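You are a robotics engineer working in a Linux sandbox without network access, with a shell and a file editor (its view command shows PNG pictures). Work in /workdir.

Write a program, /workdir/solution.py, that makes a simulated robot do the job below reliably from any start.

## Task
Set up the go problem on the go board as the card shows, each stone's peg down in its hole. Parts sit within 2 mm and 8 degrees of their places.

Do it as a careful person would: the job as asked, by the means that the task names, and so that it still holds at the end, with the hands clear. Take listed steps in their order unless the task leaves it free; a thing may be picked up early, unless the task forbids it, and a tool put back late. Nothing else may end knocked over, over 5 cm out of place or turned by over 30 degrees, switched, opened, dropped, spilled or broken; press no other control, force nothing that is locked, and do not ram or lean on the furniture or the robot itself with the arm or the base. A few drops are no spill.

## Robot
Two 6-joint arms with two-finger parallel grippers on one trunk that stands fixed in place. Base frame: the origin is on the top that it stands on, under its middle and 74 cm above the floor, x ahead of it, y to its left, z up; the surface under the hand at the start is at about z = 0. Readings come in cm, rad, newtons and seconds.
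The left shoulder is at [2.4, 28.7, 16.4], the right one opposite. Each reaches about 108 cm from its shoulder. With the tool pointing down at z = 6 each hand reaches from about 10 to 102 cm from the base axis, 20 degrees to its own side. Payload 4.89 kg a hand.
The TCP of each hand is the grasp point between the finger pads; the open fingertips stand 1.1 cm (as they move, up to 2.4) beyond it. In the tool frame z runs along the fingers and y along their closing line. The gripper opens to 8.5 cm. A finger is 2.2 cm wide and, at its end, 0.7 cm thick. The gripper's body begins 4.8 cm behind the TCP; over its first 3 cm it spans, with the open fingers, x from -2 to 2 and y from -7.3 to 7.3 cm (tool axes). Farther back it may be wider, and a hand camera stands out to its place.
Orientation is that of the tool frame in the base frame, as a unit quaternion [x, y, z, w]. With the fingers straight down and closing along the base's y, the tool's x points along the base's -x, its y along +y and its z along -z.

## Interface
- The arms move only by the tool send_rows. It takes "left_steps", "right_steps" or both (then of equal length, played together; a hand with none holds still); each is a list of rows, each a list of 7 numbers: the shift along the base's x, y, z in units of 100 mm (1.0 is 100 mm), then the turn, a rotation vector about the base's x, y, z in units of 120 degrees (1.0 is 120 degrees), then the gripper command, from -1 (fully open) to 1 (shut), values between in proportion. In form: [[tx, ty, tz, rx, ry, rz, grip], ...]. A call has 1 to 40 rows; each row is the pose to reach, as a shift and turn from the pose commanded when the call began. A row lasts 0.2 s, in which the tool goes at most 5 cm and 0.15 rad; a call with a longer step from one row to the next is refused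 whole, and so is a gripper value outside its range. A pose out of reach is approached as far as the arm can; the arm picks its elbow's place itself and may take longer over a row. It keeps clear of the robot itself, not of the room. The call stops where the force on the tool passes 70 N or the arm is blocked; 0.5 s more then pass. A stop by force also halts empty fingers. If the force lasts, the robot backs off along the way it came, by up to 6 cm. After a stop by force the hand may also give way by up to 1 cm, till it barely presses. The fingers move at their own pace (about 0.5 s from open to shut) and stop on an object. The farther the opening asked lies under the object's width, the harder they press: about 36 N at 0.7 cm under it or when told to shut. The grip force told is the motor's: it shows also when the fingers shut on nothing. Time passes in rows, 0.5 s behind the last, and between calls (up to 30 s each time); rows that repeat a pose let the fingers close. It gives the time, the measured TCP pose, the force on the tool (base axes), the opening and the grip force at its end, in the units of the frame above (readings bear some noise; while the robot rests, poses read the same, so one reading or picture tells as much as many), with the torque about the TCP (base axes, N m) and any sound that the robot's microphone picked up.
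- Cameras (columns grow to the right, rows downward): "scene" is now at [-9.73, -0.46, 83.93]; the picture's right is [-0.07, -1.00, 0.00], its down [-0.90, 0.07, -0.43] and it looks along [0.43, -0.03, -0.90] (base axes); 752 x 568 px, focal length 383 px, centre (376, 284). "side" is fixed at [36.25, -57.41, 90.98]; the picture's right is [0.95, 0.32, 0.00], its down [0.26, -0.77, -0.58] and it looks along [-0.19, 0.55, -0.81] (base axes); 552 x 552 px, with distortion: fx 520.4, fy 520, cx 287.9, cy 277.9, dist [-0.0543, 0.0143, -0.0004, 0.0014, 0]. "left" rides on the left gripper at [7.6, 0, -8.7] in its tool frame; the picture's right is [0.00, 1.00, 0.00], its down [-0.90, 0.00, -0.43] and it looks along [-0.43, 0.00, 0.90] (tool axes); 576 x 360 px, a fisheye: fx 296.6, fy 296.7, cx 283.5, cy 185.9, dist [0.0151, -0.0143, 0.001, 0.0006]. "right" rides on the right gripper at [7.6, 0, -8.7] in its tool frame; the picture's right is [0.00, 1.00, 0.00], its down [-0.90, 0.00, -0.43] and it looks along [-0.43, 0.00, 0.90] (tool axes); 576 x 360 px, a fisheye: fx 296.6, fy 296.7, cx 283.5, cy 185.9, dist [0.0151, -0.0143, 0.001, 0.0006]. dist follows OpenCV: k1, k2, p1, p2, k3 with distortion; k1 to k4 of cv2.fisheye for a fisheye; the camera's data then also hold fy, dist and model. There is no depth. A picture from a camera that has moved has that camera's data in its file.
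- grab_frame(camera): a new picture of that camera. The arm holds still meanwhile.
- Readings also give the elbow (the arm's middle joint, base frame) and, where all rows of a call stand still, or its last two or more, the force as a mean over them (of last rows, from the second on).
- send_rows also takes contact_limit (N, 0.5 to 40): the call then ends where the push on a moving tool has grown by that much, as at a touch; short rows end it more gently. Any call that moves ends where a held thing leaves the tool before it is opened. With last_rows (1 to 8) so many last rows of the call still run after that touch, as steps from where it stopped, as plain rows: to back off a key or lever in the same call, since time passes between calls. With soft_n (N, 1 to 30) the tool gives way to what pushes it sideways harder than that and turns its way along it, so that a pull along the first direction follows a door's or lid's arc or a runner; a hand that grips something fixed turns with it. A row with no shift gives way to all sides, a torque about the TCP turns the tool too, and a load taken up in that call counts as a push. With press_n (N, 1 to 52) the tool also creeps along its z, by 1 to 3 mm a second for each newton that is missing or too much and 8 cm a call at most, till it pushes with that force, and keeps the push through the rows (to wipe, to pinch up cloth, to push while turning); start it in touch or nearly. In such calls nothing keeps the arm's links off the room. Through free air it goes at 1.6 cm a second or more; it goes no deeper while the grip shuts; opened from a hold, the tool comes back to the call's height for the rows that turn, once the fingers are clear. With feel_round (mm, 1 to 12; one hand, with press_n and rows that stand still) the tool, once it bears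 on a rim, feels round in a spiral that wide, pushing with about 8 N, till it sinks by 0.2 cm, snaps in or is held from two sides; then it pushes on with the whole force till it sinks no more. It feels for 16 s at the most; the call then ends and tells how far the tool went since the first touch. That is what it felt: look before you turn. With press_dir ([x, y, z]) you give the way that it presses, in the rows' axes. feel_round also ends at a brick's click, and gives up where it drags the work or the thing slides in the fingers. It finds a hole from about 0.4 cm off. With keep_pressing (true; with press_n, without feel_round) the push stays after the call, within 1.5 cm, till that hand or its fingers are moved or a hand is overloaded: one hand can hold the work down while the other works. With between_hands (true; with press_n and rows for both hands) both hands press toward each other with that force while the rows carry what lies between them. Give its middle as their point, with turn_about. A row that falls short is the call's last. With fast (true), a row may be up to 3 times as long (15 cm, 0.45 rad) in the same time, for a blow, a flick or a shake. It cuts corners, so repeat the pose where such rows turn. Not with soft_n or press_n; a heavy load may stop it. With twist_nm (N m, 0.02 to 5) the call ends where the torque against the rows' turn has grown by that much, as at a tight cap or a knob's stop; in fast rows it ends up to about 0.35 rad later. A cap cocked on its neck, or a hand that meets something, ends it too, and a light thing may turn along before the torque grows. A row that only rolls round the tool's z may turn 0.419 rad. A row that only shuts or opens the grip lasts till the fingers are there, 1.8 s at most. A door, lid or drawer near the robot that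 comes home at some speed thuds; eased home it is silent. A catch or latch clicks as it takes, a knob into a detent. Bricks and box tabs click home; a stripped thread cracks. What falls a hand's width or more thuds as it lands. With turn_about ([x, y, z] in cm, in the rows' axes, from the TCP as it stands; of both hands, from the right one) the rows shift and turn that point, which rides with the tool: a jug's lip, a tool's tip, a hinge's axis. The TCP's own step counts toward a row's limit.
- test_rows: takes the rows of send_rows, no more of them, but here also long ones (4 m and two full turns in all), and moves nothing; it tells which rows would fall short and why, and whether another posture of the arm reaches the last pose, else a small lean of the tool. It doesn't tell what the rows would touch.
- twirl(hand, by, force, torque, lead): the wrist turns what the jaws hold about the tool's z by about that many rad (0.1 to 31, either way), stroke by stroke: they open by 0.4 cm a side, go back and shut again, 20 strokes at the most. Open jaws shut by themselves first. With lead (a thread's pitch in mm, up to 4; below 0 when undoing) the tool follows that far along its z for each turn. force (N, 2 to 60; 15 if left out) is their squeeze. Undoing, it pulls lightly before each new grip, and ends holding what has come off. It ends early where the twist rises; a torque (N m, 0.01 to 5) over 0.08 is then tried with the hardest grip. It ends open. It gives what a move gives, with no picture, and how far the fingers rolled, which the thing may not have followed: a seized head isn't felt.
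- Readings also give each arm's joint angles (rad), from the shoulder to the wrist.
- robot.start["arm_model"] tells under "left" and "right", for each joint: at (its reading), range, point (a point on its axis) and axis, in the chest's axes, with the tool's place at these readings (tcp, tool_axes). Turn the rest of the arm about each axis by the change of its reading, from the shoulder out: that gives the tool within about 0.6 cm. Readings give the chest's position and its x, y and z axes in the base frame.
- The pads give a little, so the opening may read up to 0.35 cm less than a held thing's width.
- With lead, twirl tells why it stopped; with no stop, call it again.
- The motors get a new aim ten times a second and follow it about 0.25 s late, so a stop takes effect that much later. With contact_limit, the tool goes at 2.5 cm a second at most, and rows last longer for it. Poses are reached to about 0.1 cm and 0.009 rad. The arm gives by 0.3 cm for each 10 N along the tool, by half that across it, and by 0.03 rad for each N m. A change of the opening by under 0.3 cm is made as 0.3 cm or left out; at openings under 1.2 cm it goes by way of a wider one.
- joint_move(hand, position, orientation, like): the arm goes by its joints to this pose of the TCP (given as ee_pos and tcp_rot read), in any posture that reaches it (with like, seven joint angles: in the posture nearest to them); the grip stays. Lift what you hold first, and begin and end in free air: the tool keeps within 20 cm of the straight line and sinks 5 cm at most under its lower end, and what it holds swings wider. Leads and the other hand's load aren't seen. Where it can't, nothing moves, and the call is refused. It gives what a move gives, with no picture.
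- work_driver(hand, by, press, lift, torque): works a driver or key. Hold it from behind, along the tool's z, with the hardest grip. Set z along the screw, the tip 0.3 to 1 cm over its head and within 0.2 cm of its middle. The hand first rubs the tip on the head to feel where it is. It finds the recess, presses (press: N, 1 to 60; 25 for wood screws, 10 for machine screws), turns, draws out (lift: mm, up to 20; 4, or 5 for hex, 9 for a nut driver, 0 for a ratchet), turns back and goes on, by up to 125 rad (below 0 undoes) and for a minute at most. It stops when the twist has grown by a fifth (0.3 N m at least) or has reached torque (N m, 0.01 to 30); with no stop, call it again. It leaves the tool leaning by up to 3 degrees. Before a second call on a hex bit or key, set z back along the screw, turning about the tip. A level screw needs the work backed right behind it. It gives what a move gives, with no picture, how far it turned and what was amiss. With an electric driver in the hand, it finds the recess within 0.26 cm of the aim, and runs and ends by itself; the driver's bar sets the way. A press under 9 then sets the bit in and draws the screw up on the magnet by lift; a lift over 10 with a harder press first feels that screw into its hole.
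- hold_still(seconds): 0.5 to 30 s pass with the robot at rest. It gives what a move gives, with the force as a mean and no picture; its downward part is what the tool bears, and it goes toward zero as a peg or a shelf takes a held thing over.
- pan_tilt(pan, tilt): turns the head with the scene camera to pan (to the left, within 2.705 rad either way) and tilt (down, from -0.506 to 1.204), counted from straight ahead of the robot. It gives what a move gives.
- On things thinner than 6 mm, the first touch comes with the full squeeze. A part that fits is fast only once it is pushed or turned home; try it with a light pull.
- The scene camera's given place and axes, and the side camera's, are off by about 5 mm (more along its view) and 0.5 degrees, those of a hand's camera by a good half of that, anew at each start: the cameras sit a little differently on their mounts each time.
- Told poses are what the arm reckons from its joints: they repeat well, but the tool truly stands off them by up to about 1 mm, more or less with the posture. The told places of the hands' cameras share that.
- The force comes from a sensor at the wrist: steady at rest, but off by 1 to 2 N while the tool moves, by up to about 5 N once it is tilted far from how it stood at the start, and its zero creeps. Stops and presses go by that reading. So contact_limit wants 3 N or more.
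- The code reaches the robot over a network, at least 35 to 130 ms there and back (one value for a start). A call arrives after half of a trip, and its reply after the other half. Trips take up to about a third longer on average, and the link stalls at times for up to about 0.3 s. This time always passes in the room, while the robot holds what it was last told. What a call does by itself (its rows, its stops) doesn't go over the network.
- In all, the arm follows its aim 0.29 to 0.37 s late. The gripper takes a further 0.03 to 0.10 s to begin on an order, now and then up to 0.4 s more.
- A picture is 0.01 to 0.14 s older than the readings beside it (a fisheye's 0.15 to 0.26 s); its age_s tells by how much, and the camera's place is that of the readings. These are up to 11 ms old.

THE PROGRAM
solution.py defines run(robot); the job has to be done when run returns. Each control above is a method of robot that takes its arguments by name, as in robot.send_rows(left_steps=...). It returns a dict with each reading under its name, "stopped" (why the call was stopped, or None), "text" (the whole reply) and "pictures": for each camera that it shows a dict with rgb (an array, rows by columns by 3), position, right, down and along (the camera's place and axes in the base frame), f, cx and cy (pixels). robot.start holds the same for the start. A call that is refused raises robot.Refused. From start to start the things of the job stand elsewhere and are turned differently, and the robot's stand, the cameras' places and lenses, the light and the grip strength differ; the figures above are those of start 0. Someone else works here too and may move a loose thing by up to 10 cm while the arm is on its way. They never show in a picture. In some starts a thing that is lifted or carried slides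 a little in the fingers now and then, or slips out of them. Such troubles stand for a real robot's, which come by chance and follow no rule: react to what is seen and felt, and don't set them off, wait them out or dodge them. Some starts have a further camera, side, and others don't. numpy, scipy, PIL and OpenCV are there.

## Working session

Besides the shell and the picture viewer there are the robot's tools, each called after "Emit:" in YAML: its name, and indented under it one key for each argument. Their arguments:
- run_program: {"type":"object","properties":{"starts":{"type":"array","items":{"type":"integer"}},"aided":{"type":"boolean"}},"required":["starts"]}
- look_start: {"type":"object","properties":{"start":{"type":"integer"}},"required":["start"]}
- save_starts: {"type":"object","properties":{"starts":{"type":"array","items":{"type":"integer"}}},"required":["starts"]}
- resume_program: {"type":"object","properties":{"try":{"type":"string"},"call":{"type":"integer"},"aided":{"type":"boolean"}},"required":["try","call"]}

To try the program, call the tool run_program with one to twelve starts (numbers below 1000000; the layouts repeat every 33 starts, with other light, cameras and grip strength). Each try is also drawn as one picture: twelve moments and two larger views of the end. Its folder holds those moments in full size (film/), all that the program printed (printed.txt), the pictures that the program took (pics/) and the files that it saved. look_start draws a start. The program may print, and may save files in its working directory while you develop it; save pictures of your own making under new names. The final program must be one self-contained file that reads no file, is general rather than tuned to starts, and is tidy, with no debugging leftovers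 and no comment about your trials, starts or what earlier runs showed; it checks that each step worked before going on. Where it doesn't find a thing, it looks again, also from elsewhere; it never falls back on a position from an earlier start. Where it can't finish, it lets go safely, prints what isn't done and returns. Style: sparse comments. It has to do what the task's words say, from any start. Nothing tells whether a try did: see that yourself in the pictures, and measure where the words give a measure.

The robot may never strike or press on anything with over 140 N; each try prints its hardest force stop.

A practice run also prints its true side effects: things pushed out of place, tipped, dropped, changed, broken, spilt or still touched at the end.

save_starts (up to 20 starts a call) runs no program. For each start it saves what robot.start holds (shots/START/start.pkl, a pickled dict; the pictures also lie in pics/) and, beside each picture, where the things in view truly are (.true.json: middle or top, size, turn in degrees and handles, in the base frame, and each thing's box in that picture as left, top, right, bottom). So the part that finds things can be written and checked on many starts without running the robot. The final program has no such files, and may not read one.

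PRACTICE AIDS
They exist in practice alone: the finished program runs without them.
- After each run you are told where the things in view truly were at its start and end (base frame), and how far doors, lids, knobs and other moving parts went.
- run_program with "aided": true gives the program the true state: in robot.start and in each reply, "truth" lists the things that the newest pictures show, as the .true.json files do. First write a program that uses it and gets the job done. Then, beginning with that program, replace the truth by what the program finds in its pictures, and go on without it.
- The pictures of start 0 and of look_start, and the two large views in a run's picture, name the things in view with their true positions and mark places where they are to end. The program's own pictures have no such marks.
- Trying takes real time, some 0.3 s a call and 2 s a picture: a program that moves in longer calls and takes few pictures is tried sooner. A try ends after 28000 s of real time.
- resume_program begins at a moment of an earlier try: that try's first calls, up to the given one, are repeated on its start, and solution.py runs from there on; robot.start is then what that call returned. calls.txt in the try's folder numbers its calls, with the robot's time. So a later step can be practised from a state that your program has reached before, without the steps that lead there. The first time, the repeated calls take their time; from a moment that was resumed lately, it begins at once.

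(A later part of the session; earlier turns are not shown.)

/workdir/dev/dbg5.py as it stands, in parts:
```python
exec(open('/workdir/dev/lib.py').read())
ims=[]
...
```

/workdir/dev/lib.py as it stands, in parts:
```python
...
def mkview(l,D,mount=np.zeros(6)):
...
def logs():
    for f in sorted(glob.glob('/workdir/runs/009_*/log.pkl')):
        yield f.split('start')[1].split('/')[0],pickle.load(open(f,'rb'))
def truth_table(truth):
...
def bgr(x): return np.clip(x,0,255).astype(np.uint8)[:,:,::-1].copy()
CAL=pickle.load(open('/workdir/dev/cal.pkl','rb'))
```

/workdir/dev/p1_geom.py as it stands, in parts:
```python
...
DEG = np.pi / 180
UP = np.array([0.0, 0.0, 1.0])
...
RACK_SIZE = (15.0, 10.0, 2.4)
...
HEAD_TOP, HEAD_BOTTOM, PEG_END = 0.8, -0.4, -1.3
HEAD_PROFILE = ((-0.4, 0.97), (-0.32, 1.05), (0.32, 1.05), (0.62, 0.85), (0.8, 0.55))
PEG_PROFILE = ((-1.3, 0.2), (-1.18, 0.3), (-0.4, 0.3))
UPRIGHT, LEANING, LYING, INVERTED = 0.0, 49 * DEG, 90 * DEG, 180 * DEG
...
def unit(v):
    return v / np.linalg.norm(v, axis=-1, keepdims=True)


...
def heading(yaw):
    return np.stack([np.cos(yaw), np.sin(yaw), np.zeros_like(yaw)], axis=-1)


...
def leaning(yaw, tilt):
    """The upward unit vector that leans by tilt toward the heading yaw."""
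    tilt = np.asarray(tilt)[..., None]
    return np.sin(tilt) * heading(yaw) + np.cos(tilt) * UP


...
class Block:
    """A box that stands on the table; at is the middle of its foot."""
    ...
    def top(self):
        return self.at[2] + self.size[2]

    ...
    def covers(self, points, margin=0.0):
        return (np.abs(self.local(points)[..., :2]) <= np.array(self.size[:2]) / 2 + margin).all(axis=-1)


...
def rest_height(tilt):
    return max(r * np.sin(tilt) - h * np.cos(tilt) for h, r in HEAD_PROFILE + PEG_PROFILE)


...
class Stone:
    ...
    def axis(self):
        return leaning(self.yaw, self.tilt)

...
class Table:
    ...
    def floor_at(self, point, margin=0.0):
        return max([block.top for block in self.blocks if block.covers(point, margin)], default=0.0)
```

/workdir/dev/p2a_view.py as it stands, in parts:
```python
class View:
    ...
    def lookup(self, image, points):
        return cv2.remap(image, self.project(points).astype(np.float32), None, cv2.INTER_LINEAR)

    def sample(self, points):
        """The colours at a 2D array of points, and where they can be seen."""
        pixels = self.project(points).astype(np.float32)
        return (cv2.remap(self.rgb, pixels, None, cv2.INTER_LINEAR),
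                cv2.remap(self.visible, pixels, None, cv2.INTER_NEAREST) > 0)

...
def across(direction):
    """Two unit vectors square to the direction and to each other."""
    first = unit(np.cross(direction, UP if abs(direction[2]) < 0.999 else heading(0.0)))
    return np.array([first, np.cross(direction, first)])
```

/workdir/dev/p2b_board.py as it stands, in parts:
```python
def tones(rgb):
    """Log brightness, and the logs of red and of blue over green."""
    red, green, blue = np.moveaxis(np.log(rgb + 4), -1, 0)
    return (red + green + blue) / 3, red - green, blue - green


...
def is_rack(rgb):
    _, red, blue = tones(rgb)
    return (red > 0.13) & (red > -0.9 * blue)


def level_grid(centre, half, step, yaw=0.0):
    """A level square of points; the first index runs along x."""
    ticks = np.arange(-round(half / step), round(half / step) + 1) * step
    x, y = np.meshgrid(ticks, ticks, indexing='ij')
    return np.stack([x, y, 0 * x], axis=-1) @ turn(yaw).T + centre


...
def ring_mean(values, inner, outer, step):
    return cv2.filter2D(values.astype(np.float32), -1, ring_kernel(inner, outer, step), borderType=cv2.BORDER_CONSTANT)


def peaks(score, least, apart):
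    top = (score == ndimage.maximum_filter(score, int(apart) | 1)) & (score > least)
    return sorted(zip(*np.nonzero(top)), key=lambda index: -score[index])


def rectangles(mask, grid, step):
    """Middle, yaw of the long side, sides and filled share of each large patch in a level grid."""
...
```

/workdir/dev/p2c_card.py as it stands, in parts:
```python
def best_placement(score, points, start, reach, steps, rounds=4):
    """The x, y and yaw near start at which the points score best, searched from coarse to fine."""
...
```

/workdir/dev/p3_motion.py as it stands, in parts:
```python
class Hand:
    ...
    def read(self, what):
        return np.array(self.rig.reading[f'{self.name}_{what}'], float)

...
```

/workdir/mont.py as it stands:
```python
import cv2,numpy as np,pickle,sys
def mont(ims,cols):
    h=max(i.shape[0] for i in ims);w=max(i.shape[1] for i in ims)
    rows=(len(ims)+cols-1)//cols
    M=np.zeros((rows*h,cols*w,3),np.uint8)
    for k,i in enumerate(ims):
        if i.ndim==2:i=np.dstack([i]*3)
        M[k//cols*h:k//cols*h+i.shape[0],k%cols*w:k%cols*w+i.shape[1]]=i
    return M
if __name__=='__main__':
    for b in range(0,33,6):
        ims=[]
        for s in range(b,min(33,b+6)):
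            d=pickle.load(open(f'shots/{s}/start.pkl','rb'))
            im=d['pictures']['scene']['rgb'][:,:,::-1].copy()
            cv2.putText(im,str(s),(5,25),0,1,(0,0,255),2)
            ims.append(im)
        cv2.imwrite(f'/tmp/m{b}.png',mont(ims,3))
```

View /tmp/a.png

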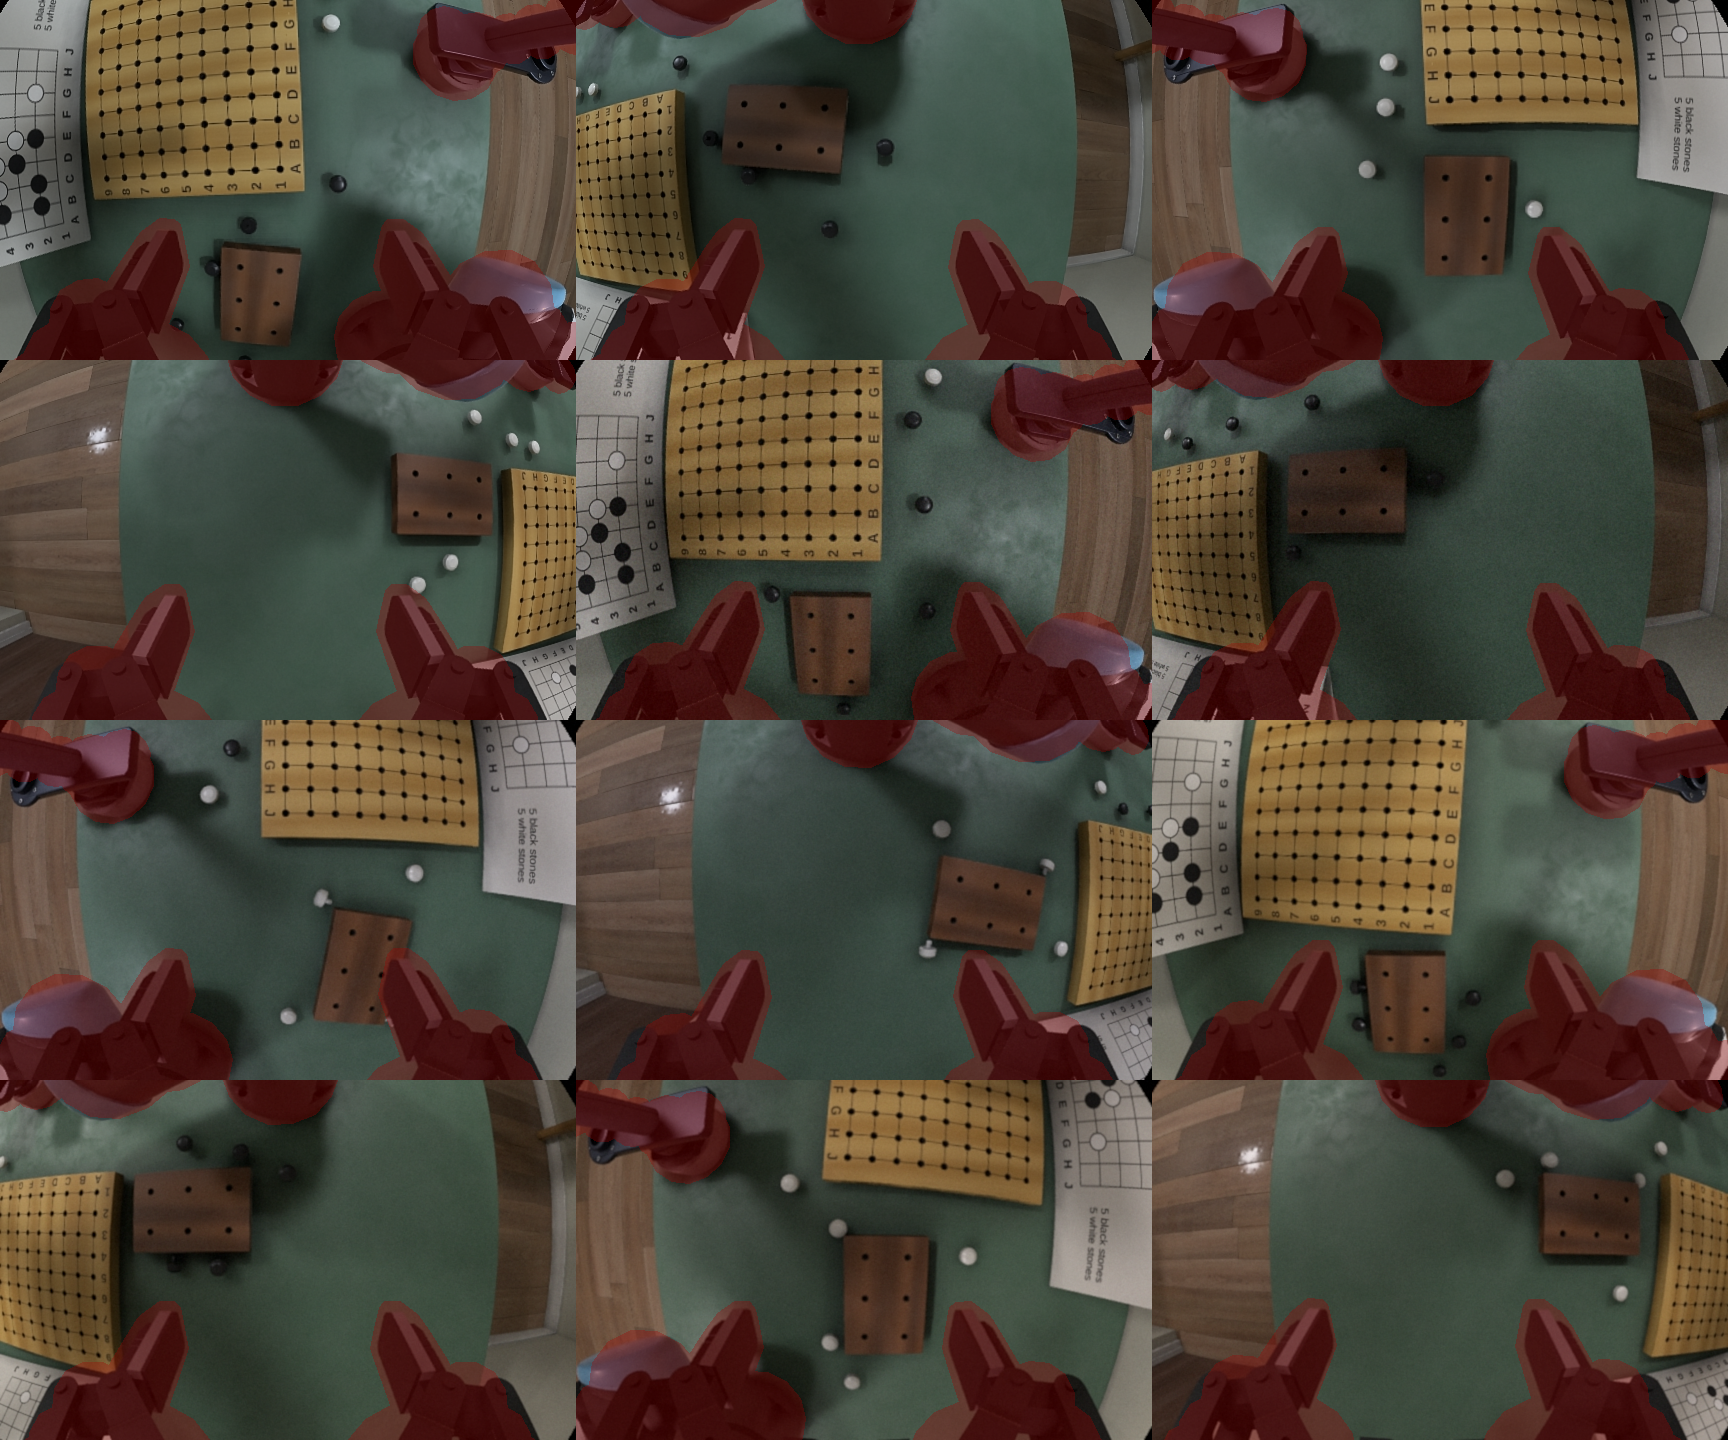

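```bash
cd /workdir && cat > dev/dbg6.py <<'E'
exec(open('/workdir/dev/lib.py').read())
ims=[]
for name,D in list(logs()):
    T=truth_table(D['truth'])
    for l in D['log']:
        if l['tag']=='stone':
            v=mkview(l,D,CAL[name,l['cam']][0]); at=l['target']
            ax=across(unit(at-v.at))
            u,w=np.meshgrid(np.linspace(-2.5,2.5,90),np.linspace(-2.5,2.5,90))
            P=at+u[...,None]*ax[0]+w[...,None]*ax[1]
            rgb,seen=v.sample(P)
            L,r,b=tones(cv2.GaussianBlur(rgb,(0,0),1.0))
            im=bgr(255*(rgb/np.percentile(rgb,98))**.7)
            ch=bgr(np.dstack([128+300*r,128-150*(r+b),128+300*b]))
            cv2.putText(im,name,(2,12),0,.4,(0,0,255))
            ims.append(np.vstack([im,ch]))
print(len(ims))
cv2.imwrite('/tmp/a.png',mont(ims,18))
E
python3 dev/dbg6.py
```

```text
78
```

View /tmp/a.png

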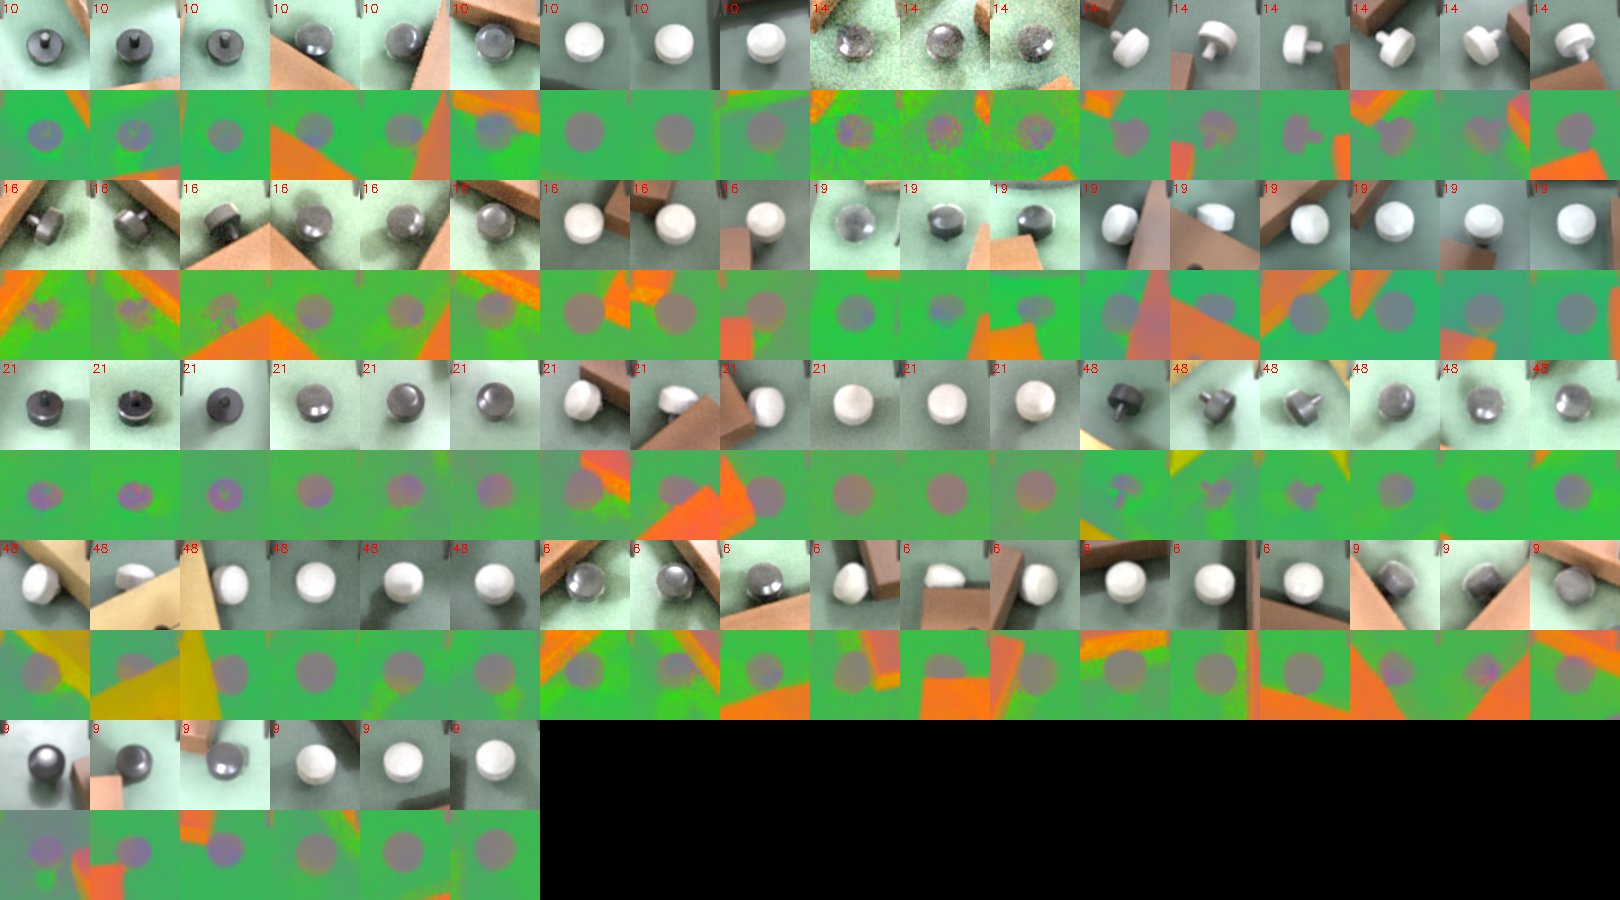

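```bash
cd /workdir && cat > dev/p2d_stones.py <<'E'

def find_racks(view):
    """Brown blocks, each placed by the six holes in its top."""
    grid = level_grid(view.at * [1, 1, 0] + RACK_SIZE[2] * UP, 32, 0.2)
    rgb, seen = view.sample(grid)
    light = tones(view.rgb)[0]
    spots = np.clip(cv2.GaussianBlur(light, (0, 0), 8) - cv2.GaussianBlur(light, (0, 0), 1.2), -0.2, 1.5) * view.visible
    holes = np.array(list(itertools.product((-5, 0, 5), (-2.5, 2.5), RACK_SIZE[2:])))
    points = np.vstack([holes] + [holes + 0.8 * heading(k * np.pi / 2) for k in range(4)])

    def score(points):
        values = view.lookup(spots, points).reshape(len(points), 5, len(holes))
        return np.sort(values[:, 0] - values[:, 1:].max(axis=1), axis=1)[:, 1:].mean(axis=1)

    for at, yaw, sides, filled in rectangles(is_rack(rgb) & seen, grid, 0.2):
        if np.abs(np.array(sides) - RACK_SIZE[:2] - 0.5).max() < 2.5 and filled > 0.7:
            at, yaw, match = best_placement(score, points, (*at[:2], yaw), (1.8, 1.8, 10 * DEG), (0.2, 0.2, 2 * DEG))
            if match > 0.3:
                yield Block(at, yaw, RACK_SIZE)


def colourfulness(rgb):
    """About 1 for the mat and the wood, and 0 for black, grey and white."""
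    _, red, blue = tones(rgb)
    return np.clip(-(red + blue) / 0.45, -0.4, 1.3) + np.clip((red - blue - 0.1) / 0.5, 0, 1.3)


def spot_stones(view, table):
    """Round, colourless things on the mat or on a block, as rough stones."""
    step, found = 0.15, []
    for block in [None, *table.blocks]:
        floor = block.top if block else 0.0
        height = view.at[2] - floor
        middle, half = (block.at, 0.75 * block.size[0]) if block else (view.at, min(1.2 * height, 45))
        grid = level_grid(np.array([*middle[:2], floor + 1.1]), half, step)
        rgb, seen = view.sample(grid)
        light, colour = tones(rgb)[0], np.minimum(colourfulness(cv2.GaussianBlur(rgb, (0, 0), 0.8)), 1.2)
        share = np.maximum(ring_mean(seen, 1.4, 1.9, step), 0.01)
        around = [ring_mean(values * seen, 1.4, 1.9, step) / share for values in (light, colour)]
        inside = [ring_mean(values, 0, 0.8, step) for values in (light, colour)]
        contrast = np.minimum(np.abs(inside[0] - around[0]), 0.9)
        score = (around[1] - inside[1] + 0.5 * contrast) * (ring_mean(seen, 0, 1.0, step) > 0.97) * (share > 0.6)
        for index in peaks(score, 0.4, 2.4 / step):
            at = grid[index]
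            if (np.linalg.norm((at - view.at)[:2]) < 1.2 * height and inside[1][index] < 0.6
                    and table.floor_at(at, -0.3 if block is None else 0.0) == floor):
                white = inside[0][index] > around[0][index] - (0.6 if block is table.board else 0.0)
                found.append((Stone('white' if white else 'black', at, floor=floor), score[index], inside[0][index], around[0][index], inside[1][index], around[1][index]))
    return found


class Patch:
    """The surroundings of a stone as seen in one view, prepared for matching outlines."""
    STEP, HALF, SHAPE_HALF = 0.05, 62, 36

    def __init__(self, view, stone, blocks=()):
        self.eye, self.middle = view.at, stone.at.copy()
        self.range = np.linalg.norm(self.middle - self.eye)
        self.ray = (self.middle - self.eye) / self.range
        self.plane = across(self.ray)
        ticks = np.arange(-self.HALF, self.HALF + 1) * self.STEP
        points = self.middle + np.stack(np.meshgrid(ticks, ticks), axis=-1) @ self.plane
        rgb, seen = view.sample(points)
        for block in blocks:
            if block.top > stone.floor + 1:
                exits = self.eye + (points - self.eye) * ((block.top - self.eye[2]) / (points[..., 2:] - self.eye[2]))
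                seen &= ~block.covers(exits, 0.1) | (np.linalg.norm(exits - self.eye, axis=-1) > self.range)
        self.seen = cv2.erode(seen.astype(np.float32), np.ones((5, 5), np.uint8))
        self.rgb = rgb
        light = tones(rgb)[0] * (1 if stone.colour == 'white' else -1)
        colour = np.minimum(colourfulness(cv2.GaussianBlur(rgb, (0, 0), 1.5)), 1.2)
        likeness = cv2.GaussianBlur(light - 0.5 * colour, (0, 0), 1.0)
        slopes = np.array(np.gradient(likeness)) / self.STEP
        slopes *= self.seen / np.sqrt((slopes ** 2).sum(axis=0) + 2.0 ** 2)
        self.inflow = -(np.gradient(slopes[0], axis=0) + np.gradient(slopes[1], axis=1)).astype(np.float32)

    def pixels(self, points):
        offset = points - self.eye
        return offset @ self.plane.T * (self.range / self.STEP / (offset @ self.ray))[..., None]

    def shape(self, at, axis):
        ring = heading(np.linspace(0, 2 * np.pi, 24, endpoint=False))[:, :2] @ across(axis)
        mask = np.zeros((8 * self.SHAPE_HALF + 4,) * 2, np.uint8)
        for profile in (HEAD_PROFILE, PEG_PROFILE):
            outline = self.pixels(at + np.vstack([h * axis + r * ring for h, r in profile])) - self.pixels(at)
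            cv2.fillConvexPoly(mask, cv2.convexHull(np.round((outline + self.SHAPE_HALF) * 4 + 1.5).astype(np.int32)), 255)
        return cv2.resize(mask, None, fx=0.25, fy=0.25, interpolation=cv2.INTER_AREA).astype(np.float32) / 255

    def match(self, places, axis):
        """For a stone at each place: how much of its outline is an edge, and how much can be seen."""
        shape = self.shape(places.mean(axis=(0, 1)), axis)
        outline = np.hypot(*np.gradient(shape))
        pixels = (self.pixels(places) + self.HALF - self.SHAPE_HALF).astype(np.float32)
        return np.array([ndimage.map_coordinates(cv2.matchTemplate(image, kernel, cv2.TM_CCORR), pixels.T[::-1], order=1).T
                         for image, kernel in ((self.inflow, shape), (self.seen, outline))]) / outline.sum()


def fit_stone(views, stone, blocks):
    """Each way of resting, with the place and heading that match the views best; the best first."""
    patches = [Patch(view, stone, blocks) for view in views]

    def best(tilt, yaws, near, reach, step, sunk=0.0):
        places = level_grid(np.array([*near[:2], stone.floor + rest_height(tilt) - sunk]), reach, step)
        results = []
        for yaw in yaws:
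            edge, seen = sum(patch.match(places, leaning(yaw, tilt)) for patch in patches)
            score = edge / (0.8 * seen + 0.2 * len(patches))
            results.append((score.max(), places.reshape(-1, 3)[score.argmax()], yaw))
        return max(results, key=lambda result: result[0])

    fits = []
    ways = [(UPRIGHT, 0.0), (LEANING, 0.0), (LYING, 0.0), (INVERTED, 0.0)]
    for tilt, sunk in ways + [(UPRIGHT, HEAD_BOTTOM - PEG_END)] * (stone.floor > 1):
        rolls = tilt in (LEANING, LYING)
        _, at, yaw = best(tilt, np.arange(0, 360, 20 if rolls else 360) * DEG, stone.at, 0.96, 0.08, sunk)
        score, at, yaw = best(tilt, yaw + (np.arange(-12, 13, 4) if rolls else np.zeros(1)) * DEG, at, 0.16, 0.02, sunk)
        fits.append((score, Stone(stone.colour, at, tilt, yaw, stone.floor, True)))
    return sorted(fits, key=lambda fit: -fit[0])
E
cat > dev/t_fit.py <<'E'
exec(open('/workdir/dev/lib.py').read())
ims=[]
rng=np.random.default_rng(0)
for name,D in logs():
    T=truth_table(D['truth']); groups={}
    for l in D['log']:
        if l['tag']=='stone': groups.setdefault(tuple(l['target']),[]).append(l)
    for at,ls in groups.items():
        tr=min(T.stones,key=lambda s:np.linalg.norm(s.at-at))
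        vs=[mkview(l,D,CAL[name,l['cam']][0]) for l in ls]
        st=Stone(tr.colour,np.array([*(tr.at[:2]+rng.uniform(-.4,.4,2)),1.1]))
        t0=time.time(); fits=fit_stone(vs,st,T.blocks); dt=time.time()-t0
        b=fits[0][1]
        two=[fit_stone([vs[i],vs[j]],st,T.blocks) for i,j in((0,1),(0,2),(1,2))]
        print(name,tr.colour,round(tr.tilt/DEG),'|',' '.join('%d:%.2f'%(round(f.tilt/DEG),s) for s,f in fits),'err',(b.at-0.25*b.axis-tr.at)[:2],'yaw %d'%(b.yaw/DEG),'two',[('%d %.2f %d'%(round(f[0][1].tilt/DEG),f[0][0]-f[1][0],f[0][1].yaw/DEG)) for f in two],'%.2fs'%dt)
        for v in vs:
            p=Patch(v,b,T.blocks); im=bgr(255*(p.rgb/np.percentile(p.rgb,98))**.7); im[p.seen==0]//=2
            im=cv2.resize(im[22:-22,22:-22],None,fx=2,fy=2,interpolation=cv2.INTER_CUBIC)
            m=cv2.resize(p.shape(b.at,b.axis),None,fx=2,fy=2)>.5
            c=cv2.findContours(m.astype(np.uint8),0,1)[0][0][::3,0]+8
            im[c[:,1],c[:,0]]=(0,0,255); ims.append(im)
cv2.imwrite('/tmp/a.png',mont(ims,9))
E
python3 dev/t_fit.py
```

```text
10 black 180 | 180:0.78 49:0.67 90:0.48 0:0.41 err [0.01 0.02] yaw 0 two ['180 0.05 0', '180 0.12 0', '180 0.08 0'] 0.30s
10 black 0 | 90:0.33 49:0.32 0:0.32 180:0.30 err [-0.01  0.21] yaw 352 two ['0 0.08 0', '49 0.03 140', '90 0.03 119'] 0.31s
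10 white 0 | 0:0.86 49:0.62 90:0.56 180:0.45 err [0.03 0.05] yaw 0 two ['0 0.15 0', '0 0.24 0', '0 0.16 0'] 0.30s
14 black 0 | 0:0.62 49:0.51 90:0.47 180:0.40 err [-0.05 -0.02] yaw 0 two ['0 0.10 0', '0 0.10 0', '0 0.05 0'] 0.32s
14 white 90 | 90:0.80 49:0.53 0:0.51 180:0.43 err [-0.12 -0.01] yaw 156 two ['90 0.18 151', '90 0.29 156', '90 0.24 156'] 0.29s
14 white 90 | 90:0.84 49:0.65 0:0.64 180:0.52 err [-0.12 -0.08] yaw -4 two ['90 0.20 -4', '90 0.19 -4', '90 0.17 -4'] 0.30s
16 black 90 | 0:0.45 49:0.42 180:0.41 90:0.39 err [-0.07 -0.03] yaw 0 two ['49 0.01 67', '0 0.02 0', '0 0.01 0'] 0.30s
16 black 0 | 49:0.40 180:0.35 90:0.34 0:0.33 err [0.36 0.23] yaw 200 two ['49 0.04 212', '49 0.04 188', '90 0.03 84'] 0.32s
16 white 0 | 0:0.85 49:0.68 90:0.60 180:0.53 err [-0.05  0.03] yaw 0 two ['0 0.12 0', '0 0.19 0', '0 0.12 0'] 0.30s
19 black 0 | 0:0.53 90:0.52 49:0.49 180:0.47 err [ 0.06 -0.14] yaw 0 two ['90 0.00 108', '49 0.01 316', '0 0.04 0'] 0.29s
19 white 49 | 49:0.86 180:0.80 90:0.70 0:0.65 err [ 0.07 -0.07] yaw 292 two ['49 0.04 292', '49 0.07 292', '49 0.03 288'] 0.30s
19 white 0 | 0:0.84 49:0.58 90:0.57 180:0.44 err [ 0.06 -0.04] yaw 0 two ['0 0.16 0', '0 0.24 0', '0 0.17 0'] 0.29s
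21 black 180 | 180:0.86 49:0.74 90:0.61 0:0.43 err [ 0.01 -0.01] yaw 0 two ['180 0.12 0', '180 0.11 0', '180 0.06 0'] 0.33s
21 black 0 | 0:0.76 49:0.58 90:0.54 180:0.46 err [-0.04  0.02] yaw 0 two ['0 0.12 0', '0 0.17 0', '0 0.13 0'] 0.31s
21 white 49 | 49:0.83 180:0.74 90:0.64 0:0.60 err [-0.19  0.02] yaw 288 two ['49 0.09 292', '49 0.07 288', '49 0.09 292'] 0.32s
21 white 0 | 0:0.85 49:0.59 90:0.55 180:0.45 err [-0.11 -0.05] yaw 0 two ['0 0.15 0', '0 0.24 0', '0 0.15 0'] 0.34s
48 black 90 | 90:0.63 49:0.53 180:0.51 0:0.48 err [-0.09 -0.07] yaw 100 two ['90 0.08 100', '90 0.06 100', '90 0.09 100'] 0.36s
48 black 0 | 0:0.68 49:0.58 90:0.52 180:0.48 err [-0.1  -0.09] yaw 0 two ['0 0.04 0', '0 0.06 0', '0 0.03 0'] 0.31s
48 white 49 | 49:0.81 180:0.75 90:0.61 0:0.57 err [-0.01 -0.07] yaw 235 two ['49 0.06 235', '49 0.06 239', '49 0.03 235'] 0.32s
48 white 0 | 0:0.84 49:0.64 90:0.57 180:0.47 err [ 0.01 -0.07] yaw 0 two ['0 0.13 0', '0 0.20 0', '0 0.17 0'] 0.31s
6 black 0 | 0:0.35 90:0.32 49:0.31 180:0.29 err [-0.18 -0.2 ] yaw 0 two ['0 0.00 0', '0 0.03 0', '49 0.01 231'] 0.30s
6 white 49 | 49:0.81 180:0.72 90:0.64 0:0.61 err [0.03 0.04] yaw -8 two ['49 0.07 -4', '49 0.10 -8', '49 0.02 344'] 0.29s
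6 white 0 | 0:0.87 49:0.68 90:0.61 180:0.58 err [0.01 0.07] yaw 0 two ['0 0.12 0', '0 0.18 0', '0 0.12 0'] 0.30s
9 black 49 | 180:0.39 49:0.37 0:0.33 90:0.33 err [-0.06 -0.1 ] yaw 0 two ['49 0.01 212', '180 0.00 0', '180 0.01 0'] 0.28s
9 black 0 | 0:0.76 49:0.55 90:0.49 180:0.45 err [0.07 0.05] yaw 0 two ['0 0.13 0', '0 0.17 0', '0 0.08 0'] 0.29s
9 white 0 | 0:0.84 49:0.57 90:0.52 180:0.40 err [0.03 0.13] yaw 0 two ['0 0.18 0', '0 0.24 0', '0 0.19 0'] 0.28s
```

View /tmp/a.png

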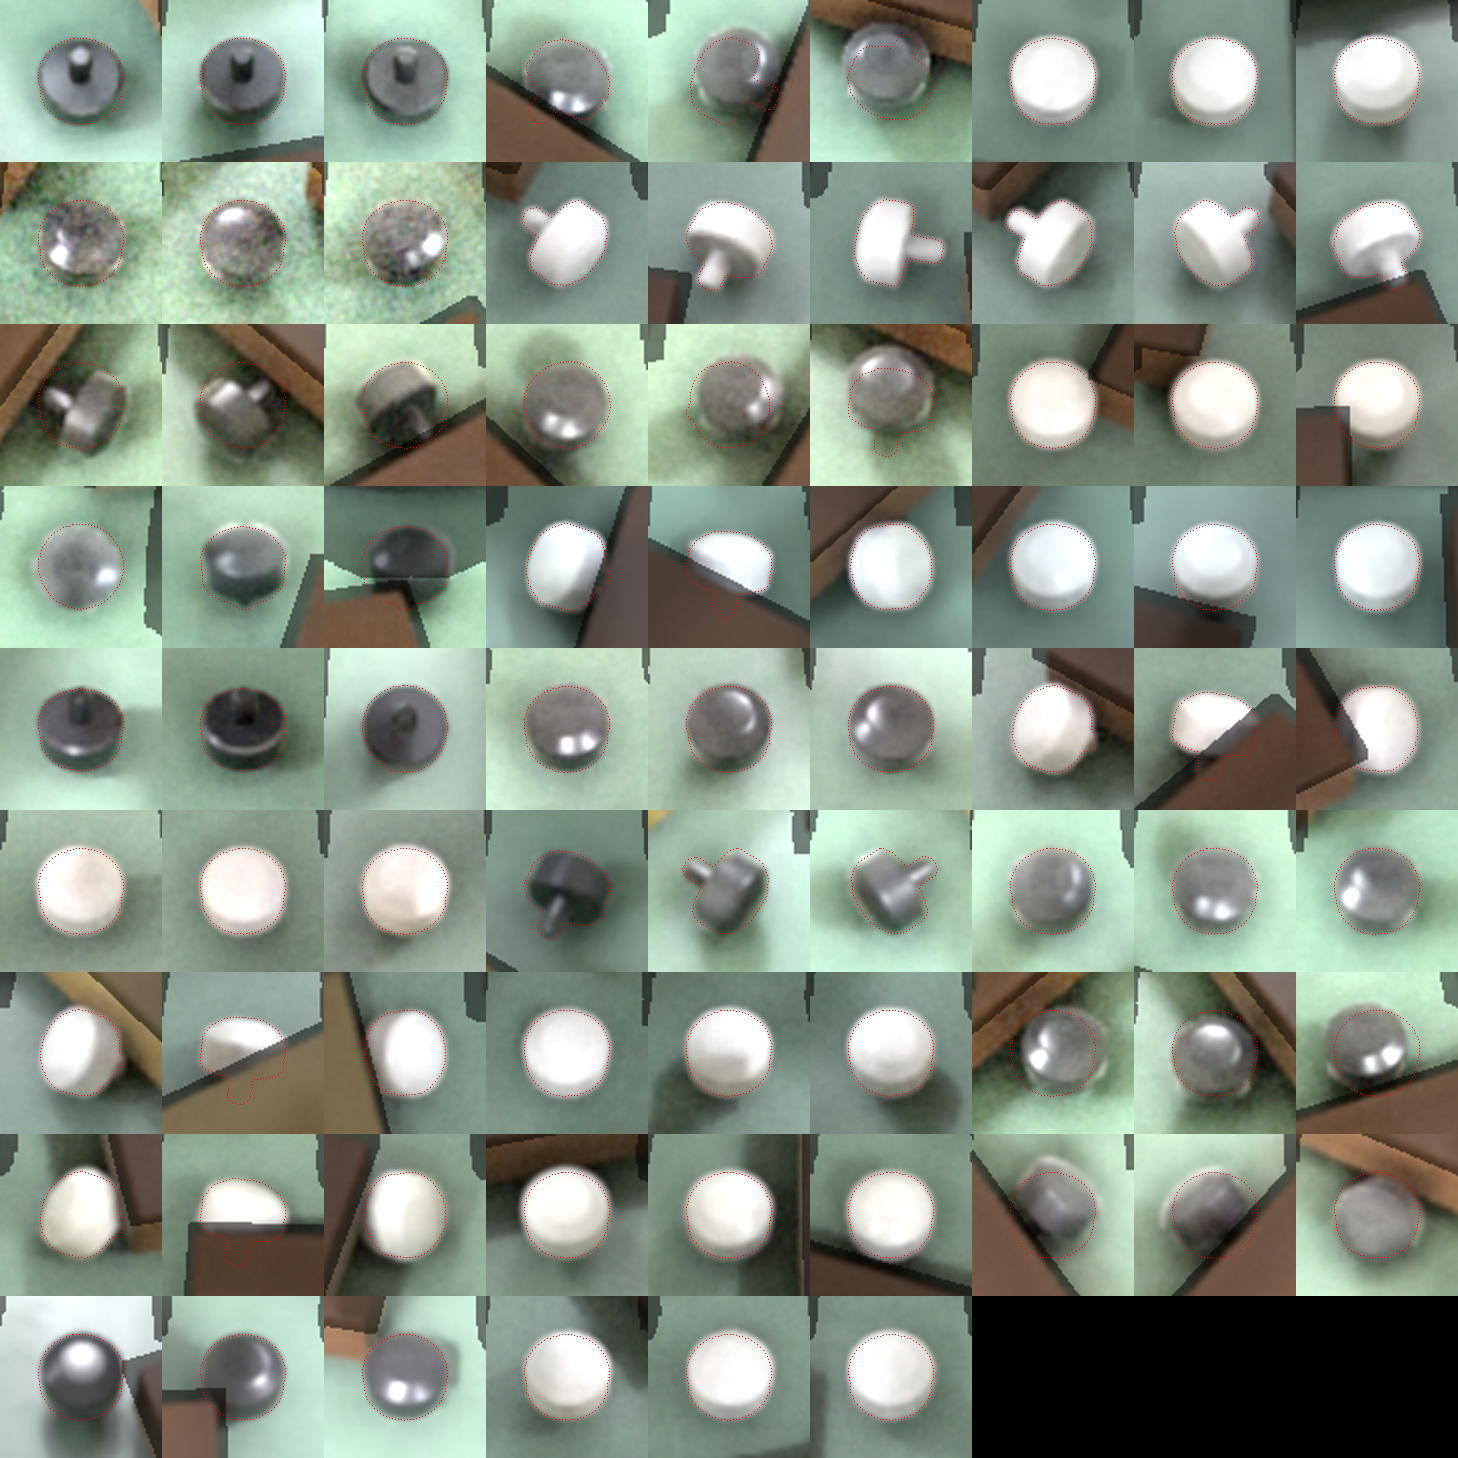

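```bash
cd /workdir && cat > dev/x_fit.py <<'E'
exec(open('/workdir/dev/lib.py').read())
class XP(Patch):
    def prep(self,colour):
        rgb=self.rgb; st=self.STEP
        L=cv2.GaussianBlur(tones(rgb)[0],(0,0),0.8)
        C=colourfulness(cv2.GaussianBlur(rgb,(0,0),1.5))
        gy,gx=np.gradient(L,st); z=(gx+1j*gy)**2
        cy,cx=np.gradient(np.minimum(C,1.5),st); z=z+0.15*(cx+1j*cy)**2
        z=z/(np.abs(z)+1.0**2)*self.seen
        self.z=[z.real.astype(np.float32),z.imag.astype(np.float32)]
        r=np.hypot(*np.meshgrid(*[np.arange(-self.HALF,self.HALF+1)*st]*2))
        lo=np.percentile(C[(r<1.1)&(self.seen>0)],20) if ((r<1.1)&(self.seen>0)).any() else 0
        hi=np.percentile(C[(r>1.6)&(self.seen>0)],25)
        self.lohi=lo,hi
        self.neutral=((1-2*np.clip((C-lo)/max(hi-lo,.5),0,1))*self.seen).astype(np.float32)
        self.colour=colour
    def paint(self,at,axis):
        ang=np.linspace(0,2*np.pi,25); ring=heading(ang)[:,:2]@across(axis)
        m=np.zeros((8*self.SHAPE_HALF+4,)*2+(3,),np.uint8)
        order=(PEG_PROFILE,HEAD_PROFILE) if axis@self.ray<0 else (HEAD_PROFILE,PEG_PROFILE)
        for prof in order:
            prof=[(prof[0][0],0.01),*prof,(prof[-1][0],0.01)]
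            P=np.array([at+h*axis+r*ring for h,r in prof])
            px=np.round((self.pixels(P)-self.pixels(at)+self.SHAPE_HALF)*4+1.5).astype(np.int32)
            n=unit(np.cross(P[:-1,1:]-P[1:,:-1],P[1:,1:]-P[:-1,:-1]))
            ray=unit(P[:-1,:-1]-self.eye); c=-(n*ray).sum(-1); up=(ray+2*c[...,None]*n)[...,2]
            for i,j in zip(*np.nonzero(c>0)):
                cv2.fillConvexPoly(m,np.array([px[i,j],px[i,j+1],px[i+1,j+1],px[i+1,j]]),(255,int(255*np.clip(up[i,j]*2.5+.5,0,1)),0))
        m=cv2.resize(m,None,fx=.25,fy=.25,interpolation=cv2.INTER_AREA).astype(np.float32)/255
        return m[...,0].copy(),m[...,1].copy()
    def terms(self,places,axis):
        shape,up=self.paint(places.mean(axis=(0,1)),axis)
        gy,gx=np.gradient(shape); o=np.hypot(gx,gy); t=(gx+1j*gy)**2/np.maximum(o,1e-6)
        px=(self.pixels(places)+self.HALF-self.SHAPE_HALF).astype(np.float32)
        f=lambda im,k: ndimage.map_coordinates(cv2.matchTemplate(im,k.astype(np.float32),cv2.TM_CCORR),px.T[::-1],order=1).T
        n=o.sum()
        # region: inside & up wants neutral, outside wants colour, the rest does not care
        reg=f(np.maximum(self.neutral,0),shape)+f(np.minimum(self.neutral,0),up)
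        return np.array([f(self.inflow,shape)/n,(f(self.z[0],t.real)+f(self.z[1],t.imag))/n,reg/1385,f(self.seen,o)/n])
if __name__=='__main__':
    rng=np.random.default_rng(0); R=[]; ims=[]
    for name,D in logs():
        T=truth_table(D['truth']); groups={}
        for l in D['log']:
            if l['tag']=='stone': groups.setdefault(tuple(l['target']),[]).append(l)
        for at,ls in groups.items():
            tr=min(T.stones,key=lambda s:np.linalg.norm(s.at-at))
            vs=[mkview(l,D,CAL[name,l['cam']][0]) for l in ls]
            st=Stone(tr.colour,np.array([*(tr.at[:2]+rng.uniform(-.3,.3,2)),1.1]))
            ps=[XP(v,st,T.blocks) for v in vs]; [p.prep(tr.colour) for p in ps]
            H=[];X=[]
            for tilt in (UPRIGHT,LEANING,LYING,INVERTED):
                places=level_grid(np.array([*st.at[:2],rest_height(tilt)]),.8,.05)
                for yaw in np.arange(0,360,15 if tilt in(LEANING,LYING) else 360)*DEG:
                    H.append((tilt,yaw,places)); X.append([p.terms(places,leaning(yaw,tilt)) for p in ps])
            R.append((name,tr.colour,tr.at,tr.tilt,H,np.array(X,np.float32)))
            if tr.colour=='black':
                for p in ps:
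                    ims.append(np.vstack([bgr(255*(p.rgb/np.percentile(p.rgb,98))**.7),bgr(np.dstack([128+127*p.neutral]*3)),bgr(cv2.cvtColor(np.dstack([(np.arctan2(p.z[1],p.z[0])/DEG)%360,np.ones_like(p.z[0]),np.hypot(*p.z)]).astype(np.float32),cv2.COLOR_HSV2RGB)*255)]))
    pickle.dump(R,open('/tmp/terms.pkl','wb'))
    cv2.imwrite('/tmp/a.png',mont(ims,12))
E
cat > dev/x_eval.py <<'E'
exec(open('/workdir/dev/lib.py').read())
R=pickle.load(open('/tmp/terms.pkl','rb'))
for w in ([1,0,0],[0,1,0],[0,0,1],[0,1,1],[.5,1,1],[.3,1,2],[1,1,1]):
    print(w)
    for col in('black','white'):
      out=[]
      for name,c,at,tilt,H,X in R:
        if c!=col: continue
        S=X.sum(1); sc=(w[0]*S[:,0]+w[1]*S[:,1])/(.8*S[:,3]+.2*X.shape[1])+w[2]*S[:,2]/X.shape[1]; sc/=sum(w)
        b=sc.reshape(len(H),-1).max(1); ok=np.array([abs(h[0]-tilt)<.1 for h in H])
        k=np.argmax(np.where(ok,b,-9)); p=H[k][2].reshape(-1,3)[sc[k].argmax()]-.25*leaning(H[k][1],H[k][0])
        out.append('%d:%+.2f/%.2f'%(round(tilt/DEG),b[ok].max()-b[~ok].max(),np.linalg.norm((p-at)[:2])))
      print('  ',col[0],' '.join(out))
E
python3 dev/x_fit.py && python3 dev/x_eval.py
```

```text
[1, 0, 0]
   b 180:+0.12/0.03 0:-0.00/0.22 0:+0.12/0.04 90:-0.06/0.26 0:-0.06/0.23 0:+0.03/0.17 180:+0.12/0.03 0:+0.19/0.05 90:+0.07/0.12 0:+0.10/0.11 0:+0.04/0.26 49:-0.01/0.20 0:+0.21/0.11
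   w 0:+0.24/0.06 90:+0.25/0.16 90:+0.18/0.15 0:+0.17/0.04 49:+0.06/0.13 0:+0.26/0.08 49:+0.10/0.19 0:+0.26/0.15 49:+0.06/0.05 0:+0.21/0.09 49:+0.09/0.06 0:+0.20/0.09 0:+0.27/0.15
[0, 1, 0]
   b 180:+0.12/0.03 0:+0.11/0.03 0:+0.15/0.02 90:+0.17/0.05 0:+0.15/0.06 0:+0.10/0.09 180:+0.18/0.03 0:+0.22/0.06 90:+0.09/0.08 0:+0.13/0.11 0:+0.16/0.04 49:+0.06/0.12 0:+0.19/0.07
   w 0:+0.32/0.06 90:+0.26/0.11 90:+0.23/0.15 0:+0.24/0.09 49:+0.10/0.13 0:+0.33/0.08 49:+0.13/0.19 0:+0.32/0.14 49:+0.12/0.05 0:+0.28/0.09 49:+0.13/0.02 0:+0.29/0.09 0:+0.34/0.15
[0, 0, 1]
   b 180:-0.01/0.04 0:+0.07/0.09 0:+0.05/0.04 90:+0.03/0.12 0:+0.05/0.08 0:+0.03/0.09 180:+0.01/0.03 0:+0.06/0.05 90:+0.06/0.10 0:+0.04/0.07 0:+0.07/0.11 49:+0.02/0.10 0:+0.05/0.11
   w 0:+0.11/0.05 90:+0.03/0.11 90:-0.00/0.22 0:+0.09/0.09 49:-0.01/0.07 0:+0.11/0.08 49:+0.01/0.24 0:+0.09/0.20 49:+0.02/0.12 0:+0.10/0.09 49:-0.01/0.08 0:+0.11/0.12 0:+0.11/0.10
[0, 1, 1]
   b 180:+0.06/0.03 0:+0.09/0.03 0:+0.10/0.02 90:+0.12/0.09 0:+0.10/0.06 0:+0.07/0.09 180:+0.09/0.03 0:+0.15/0.06 90:+0.08/0.12 0:+0.09/0.11 0:+0.11/0.04 49:+0.03/0.12 0:+0.13/0.07
   w 0:+0.22/0.06 90:+0.15/0.11 90:+0.11/0.15 0:+0.17/0.09 49:+0.06/0.08 0:+0.22/0.08 49:+0.08/0.19 0:+0.21/0.14 49:+0.07/0.05 0:+0.19/0.09 49:+0.07/0.06 0:+0.19/0.04 0:+0.23/0.15
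[0.5, 1, 1]
   b 180:+0.08/0.03 0:+0.08/0.03 0:+0.11/0.02 90:+0.06/0.09 0:+0.07/0.06 0:+0.06/0.09 180:+0.10/0.03 0:+0.17/0.06 90:+0.08/0.12 0:+0.10/0.11 0:+0.10/0.06 49:-0.00/0.20 0:+0.15/0.07
   w 0:+0.22/0.06 90:+0.18/0.11 90:+0.13/0.15 0:+0.17/0.09 49:+0.06/0.08 0:+0.23/0.08 49:+0.08/0.19 0:+0.22/0.14 49:+0.07/0.05 0:+0.19/0.09 49:+0.07/0.06 0:+0.20/0.04 0:+0.24/0.15
[0.3, 1, 2]
   b 180:+0.05/0.03 0:+0.08/0.03 0:+0.09/0.02 90:+0.07/0.09 0:+0.07/0.06 0:+0.05/0.09 180:+0.07/0.03 0:+0.13/0.06 90:+0.08/0.12 0:+0.08/0.11 0:+0.09/0.06 49:+0.01/0.12 0:+0.12/0.07
   w 0:+0.19/0.06 90:+0.13/0.11 90:+0.08/0.15 0:+0.14/0.09 49:+0.04/0.08 0:+0.19/0.08 49:+0.06/0.19 0:+0.18/0.14 49:+0.05/0.05 0:+0.16/0.09 49:+0.05/0.06 0:+0.17/0.04 0:+0.20/0.15
[1, 1, 1]
   b 180:+0.09/0.03 0:+0.06/0.03 0:+0.11/0.04 90:+0.03/0.14 0:+0.06/0.06 0:+0.06/0.13 180:+0.10/0.03 0:+0.17/0.06 90:+0.08/0.12 0:+0.10/0.11 0:+0.08/0.11 49:-0.00/0.20 0:+0.16/0.07
   w 0:+0.23/0.06 90:+0.19/0.11 90:+0.14/0.15 0:+0.17/0.09 49:+0.06/0.13 0:+0.24/0.08 49:+0.08/0.19 0:+0.23/0.14 49:+0.07/0.05 0:+0.20/0.09 49:+0.08/0.06 0:+0.20/0.09 0:+0.24/0.15
```

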